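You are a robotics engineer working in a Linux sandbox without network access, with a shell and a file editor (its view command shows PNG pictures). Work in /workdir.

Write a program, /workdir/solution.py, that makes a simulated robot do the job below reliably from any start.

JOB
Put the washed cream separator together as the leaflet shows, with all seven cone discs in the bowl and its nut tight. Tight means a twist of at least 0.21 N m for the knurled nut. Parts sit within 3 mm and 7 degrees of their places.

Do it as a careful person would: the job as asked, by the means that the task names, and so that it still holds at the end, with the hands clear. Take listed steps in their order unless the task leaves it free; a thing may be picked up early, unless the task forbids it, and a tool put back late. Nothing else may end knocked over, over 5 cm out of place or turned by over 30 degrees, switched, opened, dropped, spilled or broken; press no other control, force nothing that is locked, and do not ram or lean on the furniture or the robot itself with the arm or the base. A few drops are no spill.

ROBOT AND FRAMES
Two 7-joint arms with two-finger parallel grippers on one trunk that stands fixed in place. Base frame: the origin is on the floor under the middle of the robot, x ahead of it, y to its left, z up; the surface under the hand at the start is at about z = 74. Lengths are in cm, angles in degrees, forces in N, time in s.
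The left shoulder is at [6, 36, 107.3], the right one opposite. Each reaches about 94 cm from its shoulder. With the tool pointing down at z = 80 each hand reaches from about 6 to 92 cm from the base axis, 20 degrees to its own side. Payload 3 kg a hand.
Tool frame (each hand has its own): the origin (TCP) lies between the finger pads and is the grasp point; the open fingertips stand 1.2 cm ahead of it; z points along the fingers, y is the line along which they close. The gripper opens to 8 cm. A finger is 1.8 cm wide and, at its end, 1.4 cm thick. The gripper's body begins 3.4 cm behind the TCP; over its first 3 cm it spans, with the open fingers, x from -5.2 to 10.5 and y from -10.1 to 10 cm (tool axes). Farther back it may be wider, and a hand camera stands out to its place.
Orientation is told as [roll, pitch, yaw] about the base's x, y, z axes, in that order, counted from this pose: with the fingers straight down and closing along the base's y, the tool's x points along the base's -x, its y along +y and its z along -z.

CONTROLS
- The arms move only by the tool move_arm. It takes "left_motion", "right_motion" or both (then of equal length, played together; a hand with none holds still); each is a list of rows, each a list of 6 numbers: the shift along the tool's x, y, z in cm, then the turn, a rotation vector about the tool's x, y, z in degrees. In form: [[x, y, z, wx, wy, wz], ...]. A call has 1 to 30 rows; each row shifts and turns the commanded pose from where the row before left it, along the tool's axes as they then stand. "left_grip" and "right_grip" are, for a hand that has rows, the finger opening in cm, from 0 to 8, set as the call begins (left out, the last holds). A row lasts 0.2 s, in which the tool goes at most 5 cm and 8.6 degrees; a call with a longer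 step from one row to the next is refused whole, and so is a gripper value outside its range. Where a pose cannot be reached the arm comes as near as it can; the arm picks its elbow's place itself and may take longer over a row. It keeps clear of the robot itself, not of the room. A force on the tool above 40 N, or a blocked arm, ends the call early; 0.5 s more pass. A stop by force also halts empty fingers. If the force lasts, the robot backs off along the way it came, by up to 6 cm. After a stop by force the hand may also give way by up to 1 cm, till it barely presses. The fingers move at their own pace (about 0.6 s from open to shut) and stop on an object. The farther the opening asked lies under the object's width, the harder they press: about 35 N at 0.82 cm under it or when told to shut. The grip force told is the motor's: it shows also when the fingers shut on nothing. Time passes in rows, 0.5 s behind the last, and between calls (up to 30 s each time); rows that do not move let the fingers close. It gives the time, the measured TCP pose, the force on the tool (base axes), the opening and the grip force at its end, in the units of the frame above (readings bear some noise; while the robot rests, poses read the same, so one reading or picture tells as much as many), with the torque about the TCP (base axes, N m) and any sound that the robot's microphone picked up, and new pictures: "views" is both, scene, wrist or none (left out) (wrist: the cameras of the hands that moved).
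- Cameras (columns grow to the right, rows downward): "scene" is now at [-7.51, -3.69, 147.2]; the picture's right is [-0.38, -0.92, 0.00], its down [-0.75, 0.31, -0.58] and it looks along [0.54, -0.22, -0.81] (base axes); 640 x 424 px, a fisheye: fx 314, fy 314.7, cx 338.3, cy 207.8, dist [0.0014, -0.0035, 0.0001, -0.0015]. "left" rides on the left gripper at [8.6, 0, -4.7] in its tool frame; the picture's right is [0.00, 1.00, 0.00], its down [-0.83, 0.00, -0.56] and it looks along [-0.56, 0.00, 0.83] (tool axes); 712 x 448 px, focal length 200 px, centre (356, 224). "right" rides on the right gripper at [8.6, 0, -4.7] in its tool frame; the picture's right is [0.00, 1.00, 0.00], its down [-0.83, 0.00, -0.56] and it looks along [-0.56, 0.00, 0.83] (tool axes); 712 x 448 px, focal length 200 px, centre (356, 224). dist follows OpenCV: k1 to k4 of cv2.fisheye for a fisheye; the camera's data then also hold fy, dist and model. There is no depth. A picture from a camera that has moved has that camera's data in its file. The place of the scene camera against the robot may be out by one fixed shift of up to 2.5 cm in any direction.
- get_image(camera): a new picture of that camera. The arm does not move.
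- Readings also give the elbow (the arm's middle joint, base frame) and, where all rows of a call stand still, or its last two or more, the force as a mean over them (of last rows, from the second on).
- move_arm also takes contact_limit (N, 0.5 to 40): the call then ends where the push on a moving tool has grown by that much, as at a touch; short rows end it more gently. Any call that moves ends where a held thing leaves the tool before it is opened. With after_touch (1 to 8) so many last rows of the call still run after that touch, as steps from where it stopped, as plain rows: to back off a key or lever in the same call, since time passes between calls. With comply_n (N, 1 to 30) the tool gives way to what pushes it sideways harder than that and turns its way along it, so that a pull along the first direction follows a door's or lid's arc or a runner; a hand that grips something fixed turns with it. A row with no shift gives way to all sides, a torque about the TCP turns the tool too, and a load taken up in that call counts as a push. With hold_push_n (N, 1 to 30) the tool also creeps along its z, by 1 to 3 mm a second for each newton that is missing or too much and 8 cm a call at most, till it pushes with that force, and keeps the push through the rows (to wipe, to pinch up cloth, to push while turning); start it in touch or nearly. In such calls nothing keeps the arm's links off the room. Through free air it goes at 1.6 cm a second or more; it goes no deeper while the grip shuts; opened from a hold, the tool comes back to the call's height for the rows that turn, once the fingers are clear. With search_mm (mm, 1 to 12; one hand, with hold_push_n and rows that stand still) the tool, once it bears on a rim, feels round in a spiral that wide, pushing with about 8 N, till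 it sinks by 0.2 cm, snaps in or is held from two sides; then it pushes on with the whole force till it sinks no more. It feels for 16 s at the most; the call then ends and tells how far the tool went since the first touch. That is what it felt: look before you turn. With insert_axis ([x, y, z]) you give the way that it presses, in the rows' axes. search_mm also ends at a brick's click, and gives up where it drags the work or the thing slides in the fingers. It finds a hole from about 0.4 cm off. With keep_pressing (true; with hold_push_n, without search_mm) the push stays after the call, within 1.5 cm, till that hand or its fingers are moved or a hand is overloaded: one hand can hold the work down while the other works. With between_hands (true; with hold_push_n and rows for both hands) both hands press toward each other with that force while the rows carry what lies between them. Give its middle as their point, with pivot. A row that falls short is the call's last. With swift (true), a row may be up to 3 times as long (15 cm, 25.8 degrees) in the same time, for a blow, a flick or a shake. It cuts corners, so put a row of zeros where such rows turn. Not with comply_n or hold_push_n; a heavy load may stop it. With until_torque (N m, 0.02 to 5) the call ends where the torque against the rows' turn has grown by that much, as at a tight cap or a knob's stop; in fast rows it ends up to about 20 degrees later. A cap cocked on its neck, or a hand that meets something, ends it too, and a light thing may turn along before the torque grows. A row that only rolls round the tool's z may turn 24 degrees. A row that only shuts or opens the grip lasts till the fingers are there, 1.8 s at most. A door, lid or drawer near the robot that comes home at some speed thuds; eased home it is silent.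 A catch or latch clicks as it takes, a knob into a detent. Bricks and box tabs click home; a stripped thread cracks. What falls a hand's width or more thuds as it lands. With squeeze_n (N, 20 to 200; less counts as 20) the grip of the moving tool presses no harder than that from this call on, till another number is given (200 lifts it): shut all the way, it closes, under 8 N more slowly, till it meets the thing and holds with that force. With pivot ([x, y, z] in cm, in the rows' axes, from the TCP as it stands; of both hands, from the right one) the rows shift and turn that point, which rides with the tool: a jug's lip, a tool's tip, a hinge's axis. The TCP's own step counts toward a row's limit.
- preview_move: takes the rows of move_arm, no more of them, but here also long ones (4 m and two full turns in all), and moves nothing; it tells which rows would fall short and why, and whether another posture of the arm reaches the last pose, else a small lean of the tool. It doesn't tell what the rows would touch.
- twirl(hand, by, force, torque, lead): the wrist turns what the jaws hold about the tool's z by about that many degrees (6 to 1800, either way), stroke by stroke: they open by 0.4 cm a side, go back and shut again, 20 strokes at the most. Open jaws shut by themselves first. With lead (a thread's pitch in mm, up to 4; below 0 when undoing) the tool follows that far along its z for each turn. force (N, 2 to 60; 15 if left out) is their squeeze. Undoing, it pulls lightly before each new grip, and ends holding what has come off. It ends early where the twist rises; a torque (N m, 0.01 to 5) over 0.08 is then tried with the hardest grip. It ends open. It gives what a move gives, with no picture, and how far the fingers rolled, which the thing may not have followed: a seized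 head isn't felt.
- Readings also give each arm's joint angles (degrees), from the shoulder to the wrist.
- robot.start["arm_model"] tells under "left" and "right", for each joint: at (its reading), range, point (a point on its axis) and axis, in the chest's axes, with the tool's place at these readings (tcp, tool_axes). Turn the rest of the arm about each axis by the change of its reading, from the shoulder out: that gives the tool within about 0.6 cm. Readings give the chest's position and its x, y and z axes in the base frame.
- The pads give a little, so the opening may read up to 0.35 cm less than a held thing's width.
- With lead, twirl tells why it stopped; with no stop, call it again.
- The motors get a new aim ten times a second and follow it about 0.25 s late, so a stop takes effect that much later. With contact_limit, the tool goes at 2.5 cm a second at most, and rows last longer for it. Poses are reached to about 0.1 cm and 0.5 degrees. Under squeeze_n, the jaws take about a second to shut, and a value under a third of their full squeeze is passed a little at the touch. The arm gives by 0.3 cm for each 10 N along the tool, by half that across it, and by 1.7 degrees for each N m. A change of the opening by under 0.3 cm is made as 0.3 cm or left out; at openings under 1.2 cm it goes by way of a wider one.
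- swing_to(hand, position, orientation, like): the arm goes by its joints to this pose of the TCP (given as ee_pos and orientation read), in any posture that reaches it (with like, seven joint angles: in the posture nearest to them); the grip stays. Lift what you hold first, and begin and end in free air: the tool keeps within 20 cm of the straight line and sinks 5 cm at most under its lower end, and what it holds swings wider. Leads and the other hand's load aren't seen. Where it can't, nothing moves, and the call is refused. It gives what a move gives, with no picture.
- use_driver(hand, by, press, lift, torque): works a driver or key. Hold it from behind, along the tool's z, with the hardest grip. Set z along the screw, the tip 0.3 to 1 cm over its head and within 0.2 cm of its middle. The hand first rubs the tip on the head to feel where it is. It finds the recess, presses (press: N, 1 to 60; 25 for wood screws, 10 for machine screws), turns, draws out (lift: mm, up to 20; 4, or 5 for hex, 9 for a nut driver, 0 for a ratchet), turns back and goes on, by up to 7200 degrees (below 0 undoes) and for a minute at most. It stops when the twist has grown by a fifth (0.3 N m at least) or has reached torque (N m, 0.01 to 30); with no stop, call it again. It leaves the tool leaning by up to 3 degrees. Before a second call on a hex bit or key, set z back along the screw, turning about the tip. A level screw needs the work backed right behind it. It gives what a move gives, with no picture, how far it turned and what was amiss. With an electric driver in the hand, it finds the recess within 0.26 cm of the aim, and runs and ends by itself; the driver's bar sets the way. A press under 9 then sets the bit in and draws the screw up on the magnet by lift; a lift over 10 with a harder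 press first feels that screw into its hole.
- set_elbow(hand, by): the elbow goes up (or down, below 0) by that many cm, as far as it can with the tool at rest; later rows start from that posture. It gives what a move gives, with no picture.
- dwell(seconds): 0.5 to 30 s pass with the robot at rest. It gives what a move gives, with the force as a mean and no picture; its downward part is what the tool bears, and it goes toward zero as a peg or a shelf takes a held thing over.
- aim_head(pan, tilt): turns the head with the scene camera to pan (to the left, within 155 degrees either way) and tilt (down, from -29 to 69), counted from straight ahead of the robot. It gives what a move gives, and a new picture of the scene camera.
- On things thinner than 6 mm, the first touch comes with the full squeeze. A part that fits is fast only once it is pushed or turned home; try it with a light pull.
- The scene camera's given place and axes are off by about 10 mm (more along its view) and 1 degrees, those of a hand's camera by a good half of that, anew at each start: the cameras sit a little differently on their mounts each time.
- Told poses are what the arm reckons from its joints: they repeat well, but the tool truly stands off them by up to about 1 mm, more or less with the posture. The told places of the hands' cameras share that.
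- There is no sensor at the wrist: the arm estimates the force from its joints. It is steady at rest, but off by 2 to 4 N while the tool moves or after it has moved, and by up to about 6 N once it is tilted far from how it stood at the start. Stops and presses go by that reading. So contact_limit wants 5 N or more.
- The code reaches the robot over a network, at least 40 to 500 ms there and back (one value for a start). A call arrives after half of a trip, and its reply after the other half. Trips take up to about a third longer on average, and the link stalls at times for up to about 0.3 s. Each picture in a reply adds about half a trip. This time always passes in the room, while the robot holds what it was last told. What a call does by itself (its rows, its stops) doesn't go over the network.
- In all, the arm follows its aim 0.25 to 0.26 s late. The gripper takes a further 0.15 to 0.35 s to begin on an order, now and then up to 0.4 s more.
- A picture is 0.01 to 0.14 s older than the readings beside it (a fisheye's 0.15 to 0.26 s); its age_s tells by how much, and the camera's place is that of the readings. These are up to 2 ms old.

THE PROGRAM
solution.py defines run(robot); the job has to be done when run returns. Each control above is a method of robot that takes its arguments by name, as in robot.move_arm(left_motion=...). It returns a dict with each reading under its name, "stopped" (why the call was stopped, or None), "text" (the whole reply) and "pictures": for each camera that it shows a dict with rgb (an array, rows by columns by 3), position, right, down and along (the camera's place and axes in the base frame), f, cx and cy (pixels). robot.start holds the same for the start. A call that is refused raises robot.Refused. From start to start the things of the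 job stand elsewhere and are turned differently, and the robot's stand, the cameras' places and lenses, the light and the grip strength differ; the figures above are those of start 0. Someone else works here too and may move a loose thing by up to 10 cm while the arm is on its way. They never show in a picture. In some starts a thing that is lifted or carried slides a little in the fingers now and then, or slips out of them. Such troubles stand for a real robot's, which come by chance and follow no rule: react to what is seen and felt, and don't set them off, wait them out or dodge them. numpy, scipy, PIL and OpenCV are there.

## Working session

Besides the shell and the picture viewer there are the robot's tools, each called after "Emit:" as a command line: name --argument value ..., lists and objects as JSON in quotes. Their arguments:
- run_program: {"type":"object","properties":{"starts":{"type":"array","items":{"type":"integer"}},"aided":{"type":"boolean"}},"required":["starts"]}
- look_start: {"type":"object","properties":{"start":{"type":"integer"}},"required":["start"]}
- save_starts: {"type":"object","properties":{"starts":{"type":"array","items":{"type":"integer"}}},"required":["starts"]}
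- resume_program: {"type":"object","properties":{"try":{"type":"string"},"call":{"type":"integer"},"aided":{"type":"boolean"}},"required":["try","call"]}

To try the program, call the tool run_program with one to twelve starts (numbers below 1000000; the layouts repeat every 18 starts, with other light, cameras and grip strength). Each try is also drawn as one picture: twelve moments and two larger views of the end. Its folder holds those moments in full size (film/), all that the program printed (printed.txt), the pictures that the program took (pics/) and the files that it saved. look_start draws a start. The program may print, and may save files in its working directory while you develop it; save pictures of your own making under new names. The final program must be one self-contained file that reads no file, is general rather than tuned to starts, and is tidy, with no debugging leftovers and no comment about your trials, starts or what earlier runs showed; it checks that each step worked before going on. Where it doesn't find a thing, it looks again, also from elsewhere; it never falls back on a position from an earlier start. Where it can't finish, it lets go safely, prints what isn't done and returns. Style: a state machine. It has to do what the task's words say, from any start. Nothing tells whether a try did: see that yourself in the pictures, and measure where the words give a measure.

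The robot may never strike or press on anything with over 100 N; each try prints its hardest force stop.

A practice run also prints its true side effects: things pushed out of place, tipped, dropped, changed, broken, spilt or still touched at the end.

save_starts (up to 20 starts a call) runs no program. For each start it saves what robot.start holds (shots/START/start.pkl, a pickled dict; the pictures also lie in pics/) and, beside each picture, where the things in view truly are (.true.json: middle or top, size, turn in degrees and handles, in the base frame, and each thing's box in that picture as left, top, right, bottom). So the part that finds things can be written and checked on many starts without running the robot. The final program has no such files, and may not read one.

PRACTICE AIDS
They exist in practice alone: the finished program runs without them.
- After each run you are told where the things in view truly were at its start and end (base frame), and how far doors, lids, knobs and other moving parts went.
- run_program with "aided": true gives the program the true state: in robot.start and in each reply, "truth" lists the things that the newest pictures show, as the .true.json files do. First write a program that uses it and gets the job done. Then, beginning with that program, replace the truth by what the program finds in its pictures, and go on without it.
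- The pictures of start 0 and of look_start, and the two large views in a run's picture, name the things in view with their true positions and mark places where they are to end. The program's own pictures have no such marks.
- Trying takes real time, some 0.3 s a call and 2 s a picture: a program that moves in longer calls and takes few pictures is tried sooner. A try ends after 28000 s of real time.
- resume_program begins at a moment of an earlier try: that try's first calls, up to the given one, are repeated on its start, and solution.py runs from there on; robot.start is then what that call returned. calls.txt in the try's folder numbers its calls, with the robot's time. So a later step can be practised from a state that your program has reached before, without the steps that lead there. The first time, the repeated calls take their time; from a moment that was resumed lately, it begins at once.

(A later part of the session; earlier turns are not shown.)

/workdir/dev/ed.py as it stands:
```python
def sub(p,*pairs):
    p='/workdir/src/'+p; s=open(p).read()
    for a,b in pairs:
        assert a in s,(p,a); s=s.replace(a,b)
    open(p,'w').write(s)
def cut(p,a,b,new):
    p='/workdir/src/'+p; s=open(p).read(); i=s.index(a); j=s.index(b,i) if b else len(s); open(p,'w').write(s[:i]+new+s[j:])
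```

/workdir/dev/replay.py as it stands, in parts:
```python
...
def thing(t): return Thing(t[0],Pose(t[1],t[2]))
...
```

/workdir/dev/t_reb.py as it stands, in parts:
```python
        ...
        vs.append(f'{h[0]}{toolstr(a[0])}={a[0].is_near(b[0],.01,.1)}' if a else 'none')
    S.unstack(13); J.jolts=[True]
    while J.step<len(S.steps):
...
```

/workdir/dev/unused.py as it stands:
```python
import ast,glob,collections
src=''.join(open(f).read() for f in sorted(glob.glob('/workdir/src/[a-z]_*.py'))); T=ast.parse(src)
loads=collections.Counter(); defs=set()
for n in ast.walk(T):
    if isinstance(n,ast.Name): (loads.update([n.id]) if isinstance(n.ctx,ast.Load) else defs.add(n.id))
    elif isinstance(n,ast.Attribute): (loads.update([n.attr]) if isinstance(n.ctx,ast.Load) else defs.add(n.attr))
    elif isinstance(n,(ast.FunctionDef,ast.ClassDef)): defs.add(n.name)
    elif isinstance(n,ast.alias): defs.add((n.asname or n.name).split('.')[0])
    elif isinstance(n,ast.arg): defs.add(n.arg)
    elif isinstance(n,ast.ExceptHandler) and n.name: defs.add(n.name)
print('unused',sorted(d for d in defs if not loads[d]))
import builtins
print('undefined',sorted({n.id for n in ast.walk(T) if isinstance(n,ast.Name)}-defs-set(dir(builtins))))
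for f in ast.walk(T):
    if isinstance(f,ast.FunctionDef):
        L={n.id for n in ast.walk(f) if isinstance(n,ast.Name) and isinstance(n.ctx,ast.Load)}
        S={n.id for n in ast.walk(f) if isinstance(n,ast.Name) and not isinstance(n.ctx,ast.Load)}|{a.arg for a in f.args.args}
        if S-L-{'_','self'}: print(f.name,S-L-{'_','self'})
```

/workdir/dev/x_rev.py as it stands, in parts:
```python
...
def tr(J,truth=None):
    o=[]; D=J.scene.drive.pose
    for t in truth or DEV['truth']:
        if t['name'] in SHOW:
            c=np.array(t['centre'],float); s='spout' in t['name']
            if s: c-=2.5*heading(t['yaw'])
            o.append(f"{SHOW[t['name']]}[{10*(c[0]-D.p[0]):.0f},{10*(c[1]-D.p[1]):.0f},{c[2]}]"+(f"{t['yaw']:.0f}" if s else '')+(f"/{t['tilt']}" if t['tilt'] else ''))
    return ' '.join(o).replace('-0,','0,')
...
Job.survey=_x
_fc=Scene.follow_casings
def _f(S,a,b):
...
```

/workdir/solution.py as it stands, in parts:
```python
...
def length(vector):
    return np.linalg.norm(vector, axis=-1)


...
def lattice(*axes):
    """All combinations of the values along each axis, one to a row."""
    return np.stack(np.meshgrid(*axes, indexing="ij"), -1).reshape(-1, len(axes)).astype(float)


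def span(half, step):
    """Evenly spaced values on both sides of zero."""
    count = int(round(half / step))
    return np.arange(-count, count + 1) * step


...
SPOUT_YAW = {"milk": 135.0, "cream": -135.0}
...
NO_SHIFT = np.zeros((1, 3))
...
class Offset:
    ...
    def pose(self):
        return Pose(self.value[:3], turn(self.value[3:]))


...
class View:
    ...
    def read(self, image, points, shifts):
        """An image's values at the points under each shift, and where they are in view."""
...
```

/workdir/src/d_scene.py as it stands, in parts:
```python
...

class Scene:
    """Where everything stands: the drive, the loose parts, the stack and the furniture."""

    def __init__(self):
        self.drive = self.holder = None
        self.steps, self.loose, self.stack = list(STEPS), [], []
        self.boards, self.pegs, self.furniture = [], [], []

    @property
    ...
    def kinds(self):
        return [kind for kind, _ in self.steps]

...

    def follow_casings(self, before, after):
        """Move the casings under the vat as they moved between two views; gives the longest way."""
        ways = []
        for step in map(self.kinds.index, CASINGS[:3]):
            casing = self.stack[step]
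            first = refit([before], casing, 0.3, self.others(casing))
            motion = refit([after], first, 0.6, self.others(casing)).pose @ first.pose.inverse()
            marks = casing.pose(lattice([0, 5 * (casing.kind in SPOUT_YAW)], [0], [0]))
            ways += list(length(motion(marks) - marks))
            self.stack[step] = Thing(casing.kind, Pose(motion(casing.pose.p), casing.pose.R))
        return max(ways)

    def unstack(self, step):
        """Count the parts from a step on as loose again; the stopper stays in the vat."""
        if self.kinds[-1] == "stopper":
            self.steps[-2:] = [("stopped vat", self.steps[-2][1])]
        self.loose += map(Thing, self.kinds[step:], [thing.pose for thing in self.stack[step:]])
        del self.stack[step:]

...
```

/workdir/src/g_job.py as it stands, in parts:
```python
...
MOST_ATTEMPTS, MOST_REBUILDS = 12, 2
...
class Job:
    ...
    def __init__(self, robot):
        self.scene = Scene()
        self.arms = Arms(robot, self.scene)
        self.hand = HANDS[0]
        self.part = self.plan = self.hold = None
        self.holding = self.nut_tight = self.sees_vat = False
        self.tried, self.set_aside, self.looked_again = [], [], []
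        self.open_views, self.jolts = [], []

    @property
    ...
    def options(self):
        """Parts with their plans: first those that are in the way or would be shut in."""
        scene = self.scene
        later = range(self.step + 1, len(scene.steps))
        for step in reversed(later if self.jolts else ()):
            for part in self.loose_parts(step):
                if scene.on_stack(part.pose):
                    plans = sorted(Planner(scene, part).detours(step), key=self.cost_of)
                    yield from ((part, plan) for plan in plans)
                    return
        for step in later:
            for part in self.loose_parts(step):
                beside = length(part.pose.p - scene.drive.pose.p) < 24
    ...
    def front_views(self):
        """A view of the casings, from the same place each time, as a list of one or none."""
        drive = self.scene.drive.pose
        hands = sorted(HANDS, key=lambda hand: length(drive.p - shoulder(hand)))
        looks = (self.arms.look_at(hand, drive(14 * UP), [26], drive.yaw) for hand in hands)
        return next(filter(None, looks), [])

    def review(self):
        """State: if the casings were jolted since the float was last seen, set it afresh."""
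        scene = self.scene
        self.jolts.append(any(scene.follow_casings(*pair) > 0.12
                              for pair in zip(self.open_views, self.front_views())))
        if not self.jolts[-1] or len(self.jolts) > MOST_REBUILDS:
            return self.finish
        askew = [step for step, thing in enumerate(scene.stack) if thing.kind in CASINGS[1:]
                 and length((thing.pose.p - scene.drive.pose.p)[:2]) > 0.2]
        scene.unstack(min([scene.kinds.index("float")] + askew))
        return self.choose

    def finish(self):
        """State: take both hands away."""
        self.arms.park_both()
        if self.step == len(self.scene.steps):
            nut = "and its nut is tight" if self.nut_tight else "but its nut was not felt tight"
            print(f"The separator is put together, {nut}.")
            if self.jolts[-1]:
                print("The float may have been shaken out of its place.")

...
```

```bash
cd /workdir; cat > /tmp/e3.py <<'E'
exec(open('/workdir/dev/ed.py').read())
cut('d_scene.py','    def follow_casings','    def unstack','')
sub('d_scene.py',('''class Scene:''','''def spout_shift(before, after, spout):
    """How far a spout's channel has moved between two views from the same place."""
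    points = spout.pose(lattice(np.arange(7, 11, 0.15), span(1.35, 0.15), [2.6]))
    shifts = lattice(span(0.6, 0.03), span(0.6, 0.03), [0])
    changes = (after.read(after.grain, points, shifts)[0]
               - before.read(before.grain, points, NO_SHIFT)[0])
    return length(shifts[(changes ** 2).sum((1, 2)).argmin()])


class Scene:'''))
cut('g_job.py','    def review(self)','    def finish(self)','''    def review(self):
        """State: build the top afresh if it was jolted after the float was last seen."""
        spouts = [thing for thing in self.scene.stack if thing.kind in SPOUT_YAW]
        cases = itertools.product(self.open_views, self.front_views(), spouts)
        self.jolted = any(spout_shift(*case) > 0.14 for case in cases)
        if not self.jolted or self.rebuilds == MOST_REBUILDS:
            return self.finish
        self.rebuilds += 1
        print("The stack was jolted with the float out of sight; building its top afresh.")
        self.scene.unstack(self.scene.kinds.index("cream"))
        return self.choose

''')
sub('g_job.py',('''        self.holding = self.nut_tight = self.sees_vat = False
        self.tried, self.set_aside, self.looked_again = [], [], []
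        self.open_views, self.jolts = [], []
''','''        self.holding = self.nut_tight = self.sees_vat = self.jolted = False
        self.tried, self.set_aside, self.looked_again, self.open_views = [], [], [], []
        self.rebuilds = 0
'''),('later if self.jolts else','later if self.rebuilds else'),('if self.jolts[-1]:','if self.jolted:'))
E
python3 /tmp/e3.py; sed -i 's/J.jolts=\[True\]/J.rebuilds=1/' dev/t_reb.py
python3 - <<'E'
s=open('/workdir/dev/x_rev.py').read()
a=s.index('_fc=Scene'); b=s.index('_lg=')
s=s[:a]+'''_ss=spout_shift
def spout_shift(a,b,s):
    w=_ss(a,b,s); print('WAY %.2f'%w,tr(DEV['job']) if s.kind=='cream' else '',end=' ' if s.kind=='milk' else '\\n'); return w
'''+s[b:]
open('/workdir/dev/x_rev.py','w').write(s)
E
./build.sh final; awk 'length>100' solution.py; python3 dev/unused.py; python3 -m pyflakes solution.py 2>&1 | head; OMP_NUM_THREADS=1 python3 dev/t_reb.py 3; head -24 solution.py; md5sum solution.py
```

```text
unused ['_', '__call__', '__init__', '__matmul__']
undefined []
python3.13: No module named pyflakes
3 ['r0/0=True', 'l0/0=True'] st:R* fl:R8(9)* ch:R8* cr:R ch:R8 fl:R8 st:R  10
"""Put the cream separator together with two arms and their hand cameras.

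The parts are bodies of revolution.  They are found by matching their outlines with the
edges and colours in the hand cameras' pictures, and the same fit calibrates the cameras.
A state machine takes each part through looking, gripping, measuring it in the fingers,
seating it by touch and checking it by sight.  Lengths are in cm, angles in degrees.
"""
import contextlib
import copy
import itertools
from collections import namedtuple

import cv2
import numpy as np
from scipy.spatial import cKDTree
from scipy.spatial.transform import Rotation

cv2.setNumThreads(1)

# ---------------------------------------------------------------------------- geometry

TABLE = 74.0
UP = np.array([0.0, 0.0, 1.0])
FINGERS_DOWN = np.diag([-1.0, 1.0, -1.0])
1f9af6818728372a97b5a01d95dd2d91  solution.py
```

Emit:
run_program --starts '[132,133,134,135,136,137,138,139,140,141,142,143]'

```text
start 132: the program ran to its end; ended at 898 s after 380 calls; force stops 0; side effects: none; picture: runs/063_start132/film.png
truly, at the start (base frame, cm): bowl base middle [87.8, 4.2, 78.6], turned -47.0 degrees; rubber ring middle [81.1, 28.7, 76.1], turned -91.0 degrees; cone disc middle [66.3, 37.5, 77.0], turned -80.0 degrees; cone disc middle [67.5, 30.5, 77.0], turned -80.0 degrees; cone disc middle [68.8, 23.4, 77.0], turned -80.0 degrees; cone disc middle [70.1, 16.3, 77.0], turned -80.0 degrees; cone disc middle [58.8, 36.2, 77.0], turned -80.0 degrees; cone disc middle [60.1, 29.1, 77.0], turned -80.0 degrees; cone disc middle [61.3, 22.0, 77.0], turned -80.0 degrees; necked disc middle [62.6, 14.9, 77.4], turned -80.0 degrees; bowl hood middle [90.9, 52.9, 77.0], turned 61.0 degrees; milk spout middle [77.8, -13.6, 76.8], turned -142.0 degrees; cream spout middle [59.4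, -4.0, 76.2], turned 91.0 degrees; float chamber middle [64.6, -41.0, 75.7], turned -178.0 degrees; float middle [59.5, -22.2, 74.8], turned -152.0 degrees; milk vat middle [84.2, -36.0, 77.1], turned 100.0 degrees
truly, at the end (base frame, cm): milk spout middle [69.2, 4.8, 82.7], turned 135.0 degrees; cream spout middle [69.2, 1.3, 87.1], turned -135.0 degrees; float chamber middle [70.9, 3.0, 90.3], turned 123.0 degrees; milk vat middle [70.9, 3.0, 94.4], turned 141.0 degrees; vat stopper middle [71.0, 3.0, 96.0], turned -120.0 degrees
The separator is put together, and its nut is tight.

start 133: the program ran to its end; ended at 1012 s after 462 calls; force stops 0; side effects: none; picture: runs/063_start133/film.png
truly, at the start (base frame, cm): bowl base middle [80.1, -9.1, 78.6], turned -82.0 degrees; rubber ring middle [76.3, 20.0, 76.1], turned -96.0 degrees; cone disc middle [65.1, 30.8, 77.0], turned -92.0 degrees; cone disc middle [64.8, 23.6, 77.0], turned -92.0 degrees; cone disc middle [64.5, 16.4, 77.0], turned -92.0 degrees; cone disc middle [64.2, 9.2, 77.0], turned -92.0 degrees; cone disc middle [57.5, 31.1, 77.0], turned -92.0 degrees; cone disc middle [57.2, 23.9, 77.0], turned -92.0 degrees; cone disc middle [56.9, 16.7, 77.0], turned -92.0 degrees; necked disc middle [56.6, 9.5, 77.4], turned -92.0 degrees; bowl hood middle [73.1, 42.2, 77.0], turned -158.0 degrees; milk spout middle [75.9, -22.3, 76.8], turned 168.0 degrees; cream spout middle [52.5, -20.6, 76.2], turned -156.0 degrees; float chamber middle [56.6, -50.8, 75.7], turned 160.0 degrees; float middle [52.2, -7.1, 74.8], turned -9.0 degrees; milk vat middle [77.1, -43.8, 77.1], turned -86.0 degrees
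truly, at the end (base frame, cm): milk spout middle [64.2, -5.3, 82.7], turned 135.0 degrees; cream spout middle [64.2, -8.8, 87.1], turned -137.0 degrees; float chamber middle [66.0, -7.0, 90.3], turned 138.0 degrees; milk vat middle [66.0, -7.0, 94.4], turned -53.0 degrees; vat stopper middle [66.0, -7.0, 96.0], turned -125.0 degrees
The separator is put together, and its nut is tight.

start 134: the program ran to its end; ended at 842 s after 355 calls; force stops 0; side effects: none; picture: runs/063_start134/film.png
truly, at the start (base frame, cm): bowl base middle [89.7, 26.2, 78.6], turned 70.0 degrees; rubber ring middle [77.3, 22.7, 76.1], turned -106.0 degrees; cone disc middle [62.3, 36.6, 77.0], turned -92.0 degrees; cone disc middle [62.1, 29.4, 77.0], turned -92.0 degrees; cone disc middle [61.8, 22.2, 77.0], turned -92.0 degrees; cone disc middle [61.6, 15.0, 77.0], turned -92.0 degrees; cone disc middle [54.8, 36.9, 77.0], turned -92.0 degrees; cone disc middle [54.5, 29.7, 77.0], turned -92.0 degrees; cone disc middle [54.2, 22.5, 77.0], turned -92.0 degrees; necked disc middle [54.0, 15.3, 77.4], turned -92.0 degrees; bowl hood middle [87.5, 1.6, 77.0], turned -84.0 degrees; milk spout middle [75.9, -16.6, 76.8], turned 95.0 degrees; cream spout middle [58.4, -16.5, 76.2], turned -76.0 degrees; float chamber middle [61.1, -38.5, 75.7], turned -9.0 degrees; float middle [61.0, -2.4, 74.8], turned -133.0 degrees; milk vat middle [93.9, -36.2, 77.1], turned 162.0 degrees
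truly, at the end (base frame, cm): milk spout middle [69.2, -0.2, 82.7], turned 135.0 degrees; cream spout middle [69.3, -3.6, 87.1], turned -135.0 degrees; float chamber middle [71.0, -1.9, 90.3], turned -65.0 degrees; milk vat middle [71.0, -2.0, 94.4], turned 127.0 degrees; vat stopper middle [71.0, -2.0, 96.0], turned -128.0 degrees
The separator is put together, and its nut is tight.

start 135: the program ran to its end; ended at 1053 s after 546 calls; force stops 0; side effects: none; picture: runs/063_start135/film.png
truly, at the start (base frame, cm): bowl base middle [81.3, -21.2, 78.6], turned -37.0 degrees; rubber ring middle [80.3, -1.8, 76.1], turned -55.0 degrees; cone disc middle [56.2, 23.3, 77.0], turned -79.0 degrees; cone disc middle [57.6, 16.2, 77.0], turned -79.0 degrees; cone disc middle [58.9, 9.1, 77.0], turned -79.0 degrees; cone disc middle [60.3, 2.1, 77.0], turned -79.0 degrees; cone disc middle [48.7, 21.8, 77.0], turned -79.0 degrees; cone disc middle [50.1, 14.7, 77.0], turned -79.0 degrees; cone disc middle [51.5, 7.7, 77.0], turned -79.0 degrees; necked disc middle [52.8, 0.6, 77.4], turned -79.0 degrees; bowl hood middle [83.1, 22.2, 77.0], turned 96.0 degrees; milk spout middle [69.4, -36.1, 76.8], turned 91.0 degrees; cream spout middle [52.8, -34.5, 76.2], turned -48.0 degrees; float chamber middle [61.8, -58.8, 75.7], turned -145.0 degrees; float middle [57.2, -13.8, 74.8], turned 5.0 degrees; milk vat middle [85.7, -45.7, 77.1], turned -16.0 degrees
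truly, at the end (base frame, cm): milk spout middle [64.2, -15.3, 82.7], turned 136.0 degrees; cream spout middle [64.4, -18.9, 87.1], turned -133.0 degrees; float chamber middle [66.1, -17.1, 90.3], turned -145.0 degrees; float middle [66.5, -17.7, 90.8], turned -47.0 degrees; milk vat middle [65.9, -38.9, 77.1], turned -84.0 degrees; vat stopper middle [66.0, -38.9, 78.7], turned -7.0 degrees; draining board middle [54.5, 11.9, 76.2], turned -79.0 degrees
The stack was jolted with the float out of sight; building its top afresh.
Stopped: the float is not to be found. Not done: cream spout, float chamber, float, milk vat with its stopper.

start 136: the program ran to its end; ended at 768 s after 349 calls; force stops 0; side effects: none; picture: runs/063_start136/film.png
truly, at the start (base frame, cm): bowl base middle [66.6, -8.2, 78.6], turned -89.0 degrees; rubber ring middle [62.3, 18.6, 76.1], turned -95.0 degrees; cone disc middle [46.1, 29.2, 77.0], turned -90.0 degrees; cone disc middle [46.1, 22.0, 77.0], turned -90.0 degrees; cone disc middle [46.0, 14.8, 77.0], turned -90.0 degrees; cone disc middle [46.0, 7.6, 77.0], turned -90.0 degrees; cone disc middle [38.5, 29.3, 77.0], turned -90.0 degrees; cone disc middle [38.5, 22.1, 77.0], turned -90.0 degrees; cone disc middle [38.4, 14.9, 77.0], turned -90.0 degrees; necked disc middle [38.4, 7.7, 77.4], turned -90.0 degrees; bowl hood middle [50.5, 38.7, 77.0], turned 66.0 degrees; milk spout middle [66.1, -27.3, 76.8], turned -70.0 degrees; cream spout middle [45.3, -28.2, 76.2], turned -116.0 degrees; float chamber middle [34.7, -45.5, 75.7], turned -4.0 degrees; float middle [38.5, -11.1, 74.8], turned 87.0 degrees; milk vat middle [52.9, -49.1, 77.1], turned 152.0 degrees
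truly, at the end (base frame, cm): milk spout middle [49.2, -5.2, 82.7], turned 135.0 degrees; cream spout middle [49.2, -8.7, 87.1], turned -135.0 degrees; float chamber middle [51.0, -7.0, 90.3], turned 26.0 degrees; milk vat middle [51.0, -6.9, 94.4], turned 124.0 degrees; vat stopper middle [51.0, -7.0, 96.0], turned -133.0 degrees; draining board middle [42.2, 18.4, 76.2], turned -90.0 degrees
The separator is put together, and its nut is tight.

start 137: the program ran to its end; ended at 1544 s after 796 calls; force stops 1, the hardest at 40 N; side effects: none; picture: runs/063_start137/film.png
truly, at the start (base frame, cm): bowl base middle [74.5, 10.5, 78.7], turned -148.0 degrees; rubber ring middle [74.7, 23.8, 76.1], turned -95.0 degrees; cone disc middle [61.7, 41.9, 77.0], turned -98.0 degrees; cone disc middle [60.7, 34.7, 77.0], turned -98.0 degrees; cone disc middle [59.8, 27.6, 77.0], turned -98.0 degrees; cone disc middle [58.8, 20.5, 77.0], turned -98.0 degrees; cone disc middle [54.2, 42.9, 77.0], turned -98.0 degrees; cone disc middle [53.2, 35.8, 77.0], turned -98.0 degrees; cone disc middle [52.2, 28.6, 77.0], turned -98.0 degrees; necked disc middle [51.2, 21.5, 77.4], turned -98.0 degrees; bowl hood middle [82.5, 41.9, 77.0], turned 151.0 degrees; milk spout middle [83.4, -5.0, 76.8], turned 85.0 degrees; cream spout middle [62.7, -19.2, 76.2], turned -144.0 degrees; float chamber middle [52.7, -44.0, 75.7], turned 124.0 degrees; float middle [53.8, 1.8, 74.8], turned 15.0 degrees; milk vat middle [74.7, -45.2, 77.1], turned -168.0 degrees
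truly, at the end (base frame, cm): milk spout middle [64.3, 4.7, 82.7], turned 136.0 degrees; cream spout middle [64.7, 1.3, 87.4], turned -135.0 degrees; float chamber middle [66.8, 3.2, 90.4], turned 112.0 degrees; milk vat middle [66.2, 3.9, 95.0], turned -61.0 degrees; vat stopper middle [66.3, 4.0, 96.6], turned -61.0 degrees; draining board middle [56.5, 31.7, 76.2], turned -98.0 degrees
Stopped: the stopper would not go into its place. Not done: stopper.

start 138: the program ran to its end; ended at 798 s after 401 calls; force stops 0; side effects: none; picture: runs/063_start138/film.png
truly, at the start (base frame, cm): bowl base middle [77.7, -7.2, 79.6], turned -24.0 degrees; rubber ring middle [75.5, 3.3, 76.1], turned -96.0 degrees; cone disc middle [55.5, 18.8, 77.0], turned -88.0 degrees; cone disc middle [55.8, 11.6, 77.0], turned -88.0 degrees; cone disc middle [56.0, 4.4, 77.0], turned -88.0 degrees; cone disc middle [56.3, -2.8, 77.0], turned -88.0 degrees; cone disc middle [47.9, 18.5, 77.0], turned -88.0 degrees; cone disc middle [48.2, 11.3, 77.0], turned -88.0 degrees; cone disc middle [48.4, 4.1, 77.0], turned -88.0 degrees; necked disc middle [48.7, -3.1, 77.4], turned -88.0 degrees; bowl hood middle [71.8, 20.9, 77.0], turned -173.0 degrees; milk spout middle [75.7, -28.8, 76.8], turned 100.0 degrees; cream spout middle [50.1, -41.5, 76.2], turned 127.0 degrees; float chamber middle [50.6, -64.6, 75.7], turned -6.0 degrees; float middle [44.3, -23.3, 74.8], turned -4.0 degrees; milk vat middle [81.5, -52.6, 77.1], turned -148.0 degrees
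truly, at the end (base frame, cm): milk spout middle [59.2, -15.2, 82.7], turned 135.0 degrees; cream spout middle [59.3, -18.9, 87.1], turned -132.0 degrees; float chamber middle [60.9, -17.0, 90.3], turned -12.0 degrees; milk vat middle [61.0, -17.0, 94.4], turned -72.0 degrees; vat stopper middle [60.9, -17.0, 96.0], turned -119.0 degrees
The separator is put together, and its nut is tight.

start 139: the program ran to its end; ended at 754 s after 359 calls; force stops 0; side effects: none; picture: runs/063_start139/film.png
truly, at the start (base frame, cm): bowl base middle [69.0, -6.3, 78.6], turned -28.0 degrees; rubber ring middle [59.2, 6.0, 76.1], turned -91.0 degrees; cone disc middle [49.3, 19.4, 77.0], turned -89.0 degrees; cone disc middle [49.5, 12.2, 77.0], turned -89.0 degrees; cone disc middle [49.6, 5.0, 77.0], turned -89.0 degrees; cone disc middle [49.8, -2.2, 77.0], turned -89.0 degrees; cone disc middle [41.7, 19.2, 77.0], turned -89.0 degrees; cone disc middle [41.9, 12.0, 77.0], turned -89.0 degrees; cone disc middle [42.0, 4.8, 77.0], turned -89.0 degrees; necked disc middle [42.2, -2.4, 77.4], turned -89.0 degrees; bowl hood middle [68.2, 19.9, 77.0], turned -77.0 degrees; milk spout middle [58.4, -26.4, 76.8], turned 81.0 degrees; cream spout middle [39.1, -44.9, 76.2], turned -178.0 degrees; float chamber middle [42.4, -59.7, 75.7], turned 118.0 degrees; float middle [41.3, -28.0, 74.8], turned -143.0 degrees; milk vat middle [61.6, -63.5, 77.1], turned -179.0 degrees
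truly, at the end (base frame, cm): bowl base middle [51.0, -17.0, 84.6], turned -4.0 degrees; bowl hood middle [51.0, -17.1, 84.9], turned -124.0 degrees; milk spout middle [49.1, -15.3, 82.7], turned 137.0 degrees; cream spout middle [49.2, -18.8, 87.1], turned -135.0 degrees; float chamber middle [51.0, -16.9, 90.3], turned 141.0 degrees; float middle [50.9, -17.0, 90.5], turned -53.0 degrees; milk vat middle [50.9, -17.0, 94.4], turned -152.0 degrees; vat stopper middle [51.0, -16.9, 96.0], turned -113.0 degrees; knurled nut middle [51.0, -17.0, 88.6], turned -125.0 degrees; draining board middle [45.8, 8.5, 76.2], turned -89.0 degrees
The separator is put together, and its nut is tight.

start 140: the program ran to its end; ended at 825 s after 394 calls; force stops 0; side effects: none; picture: runs/063_start140/film.png
truly, at the start (base frame, cm): bowl base middle [78.0, 28.1, 78.6], turned -117.0 degrees; rubber ring middle [64.0, 10.7, 76.1], turned -90.0 degrees; cone disc middle [54.6, 19.9, 77.0], turned -96.0 degrees; cone disc middle [53.8, 12.7, 77.0], turned -96.0 degrees; cone disc middle [53.0, 5.6, 77.0], turned -96.0 degrees; cone disc middle [52.2, -1.6, 77.0], turned -96.0 degrees; cone disc middle [47.0, 20.7, 77.0], turned -96.0 degrees; cone disc middle [46.2, 13.6, 77.0], turned -96.0 degrees; cone disc middle [45.5, 6.4, 77.0], turned -96.0 degrees; necked disc middle [44.7, -0.8, 77.4], turned -96.0 degrees; bowl hood middle [72.9, 12.4, 77.0], turned 87.0 degrees; milk spout middle [68.2, -24.5, 76.8], turned 6.0 degrees; cream spout middle [45.8, -24.4, 76.2], turned 2.0 degrees; float chamber middle [42.8, -42.7, 75.7], turned 89.0 degrees; float middle [44.5, -13.8, 74.8], turned 163.0 degrees; milk vat middle [77.8, -44.3,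 77.1], turned -80.0 degrees
truly, at the end (base frame, cm): milk spout middle [54.2, -10.1, 82.7], turned 135.0 degrees; cream spout middle [54.3, -13.8, 87.1], turned -135.0 degrees; float chamber middle [56.0, -12.0, 90.3], turned 97.0 degrees; milk vat middle [55.9, -12.0, 94.4], turned -49.0 degrees; vat stopper middle [55.9, -12.0, 96.0], turned -120.0 degrees
The separator is put together, and its nut is tight.

start 141: the program ran to its end; ended at 870 s after 376 calls; force stops 0; side effects: none; picture: runs/063_start141/film.png
truly, at the start (base frame, cm): bowl base middle [66.3, -2.8, 78.6], turned 75.0 degrees; rubber ring middle [58.9, 7.4, 76.1], turned -90.0 degrees; cone disc middle [41.5, 23.2, 77.0], turned -70.0 degrees; cone disc middle [43.9, 16.5, 77.0], turned -70.0 degrees; cone disc middle [46.4, 9.7, 77.0], turned -70.0 degrees; cone disc middle [48.8, 2.9, 77.0], turned -70.0 degrees; cone disc middle [34.3, 20.7, 77.0], turned -70.0 degrees; cone disc middle [36.8, 13.9, 77.0], turned -70.0 degrees; cone disc middle [39.2, 7.1, 77.0], turned -70.0 degrees; necked disc middle [41.6, 0.3, 77.4], turned -70.0 degrees; bowl hood middle [76.5, 21.4, 77.0], turned 67.0 degrees; milk spout middle [55.6, -40.8, 76.8], turned -165.0 degrees; cream spout middle [39.1, -37.6, 76.2], turned -86.0 degrees; float chamber middle [40.4, -62.3, 75.7], turned 76.0 degrees; float middle [35.4, -9.0, 74.8], turned 130.0 degrees; milk vat middle [64.1, -61.8, 77.1], turned -22.0 degrees
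truly, at the end (base frame, cm): bowl base middle [51.0, -17.0, 84.6], turned 86.0 degrees; bowl hood middle [51.0, -17.0, 84.9], turned 23.0 degrees; milk spout middle [49.2, -15.2, 82.7], turned 135.0 degrees; cream spout middle [49.3, -18.7, 87.1], turned -135.0 degrees; float chamber middle [51.0, -16.9, 90.3], turned 105.0 degrees; float middle [50.9, -16.9, 90.5], turned 130.0 degrees; milk vat middle [51.0, -17.0, 94.4], turned 30.0 degrees; vat stopper middle [51.0, -16.9, 96.0], turned -114.0 degrees; knurled nut middle [51.0, -17.0, 88.6], turned 19.0 degrees; draining board middle [41.6, 11.8, 76.2], turned -70.0 degrees
The separator is put together, and its nut is tight.

start 142: the program ran to its end; ended at 862 s after 356 calls; force stops 0; side effects: none; picture: runs/063_start142/film.png
truly, at the start (base frame, cm): bowl base middle [73.6, 13.8, 78.7], turned -7.0 degrees; rubber ring middle [62.9, 15.5, 76.1], turned -93.0 degrees; cone disc middle [46.7, 26.6, 77.0], turned -72.0 degrees; cone disc middle [48.8, 19.7, 77.0], turned -72.0 degrees; cone disc middle [51.0, 12.9, 77.0], turned -72.0 degrees; cone disc middle [53.2, 6.0, 77.0], turned -72.0 degrees; cone disc middle [39.4, 24.3, 77.0], turned -72.0 degrees; cone disc middle [41.6, 17.4, 77.0], turned -72.0 degrees; cone disc middle [43.8, 10.6, 77.0], turned -72.0 degrees; necked disc middle [45.9, 3.7, 77.4], turned -72.0 degrees; bowl hood middle [73.6, 34.1, 77.0], turned -141.0 degrees; milk spout middle [57.0, -23.2, 76.8], turned -94.0 degrees; cream spout middle [43.5, -22.7, 76.2], turned -95.0 degrees; float chamber middle [41.4, -45.2, 75.7], turned 150.0 degrees; float middle [71.1, -3.6, 74.8], turned -20.0 degrees; milk vat middle [59.4, -44.5, 77.1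], turned -81.0 degrees
truly, at the end (base frame, cm): milk spout middle [54.2, -5.1, 82.7], turned 134.0 degrees; cream spout middle [54.2, -8.7, 87.1], turned -135.0 degrees; float chamber middle [55.9, -6.9, 90.3], turned 169.0 degrees; milk vat middle [55.9, -6.9, 94.4], turned -102.0 degrees; vat stopper middle [55.9, -6.9, 96.0], turned -116.0 degrees; draining board middle [46.3, 15.2, 76.2], turned -72.0 degrees
The separator is put together, and its nut is tight.

start 143: the program ran to its end; ended at 861 s after 385 calls; force stops 0; side effects: none; picture: runs/063_start143/film.png
truly, at the start (base frame, cm): bowl base middle [73.8, 15.2, 78.6], turned 95.0 degrees; rubber ring middle [64.0, 15.7, 76.1], turned -90.0 degrees; cone disc middle [55.2, 33.8, 77.0], turned -92.0 degrees; cone disc middle [55.0, 26.6, 77.0], turned -92.0 degrees; cone disc middle [54.8, 19.5, 77.0], turned -92.0 degrees; cone disc middle [54.6, 12.3, 77.0], turned -92.0 degrees; cone disc middle [47.6, 34.1, 77.0], turned -92.0 degrees; cone disc middle [47.4, 26.9, 77.0], turned -92.0 degrees; cone disc middle [47.2, 19.7, 77.0], turned -92.0 degrees; necked disc middle [47.0, 12.5, 77.4], turned -92.0 degrees; bowl hood middle [83.3, 19.6, 77.0], turned 56.0 degrees; milk spout middle [68.2, -19.0, 76.8], turned -135.0 degrees; cream spout middle [45.4, -19.6, 76.2], turned 27.0 degrees; float chamber middle [44.3, -39.9, 75.7], turned -129.0 degrees; float middle [44.9, 2.3, 74.8], turned -100.0 degrees; milk vat middle [66.8, -49.5, 77.1], turned 65.0 degrees
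truly, at the end (base frame, cm): milk spout middle [54.1, -5.3, 82.7], turned 137.0 degrees; cream spout middle [54.1, -8.7, 87.1], turned -135.0 degrees; float chamber middle [55.9, -6.9, 90.3], turned -126.0 degrees; milk vat middle [55.9, -6.9, 94.4], turned 98.0 degrees; vat stopper middle [55.9, -6.9, 96.0], turned -113.0 degrees; draining board middle [51.1, 23.2, 76.2], turned -92.0 degrees
The separator is put together, and its nut is tight.
```

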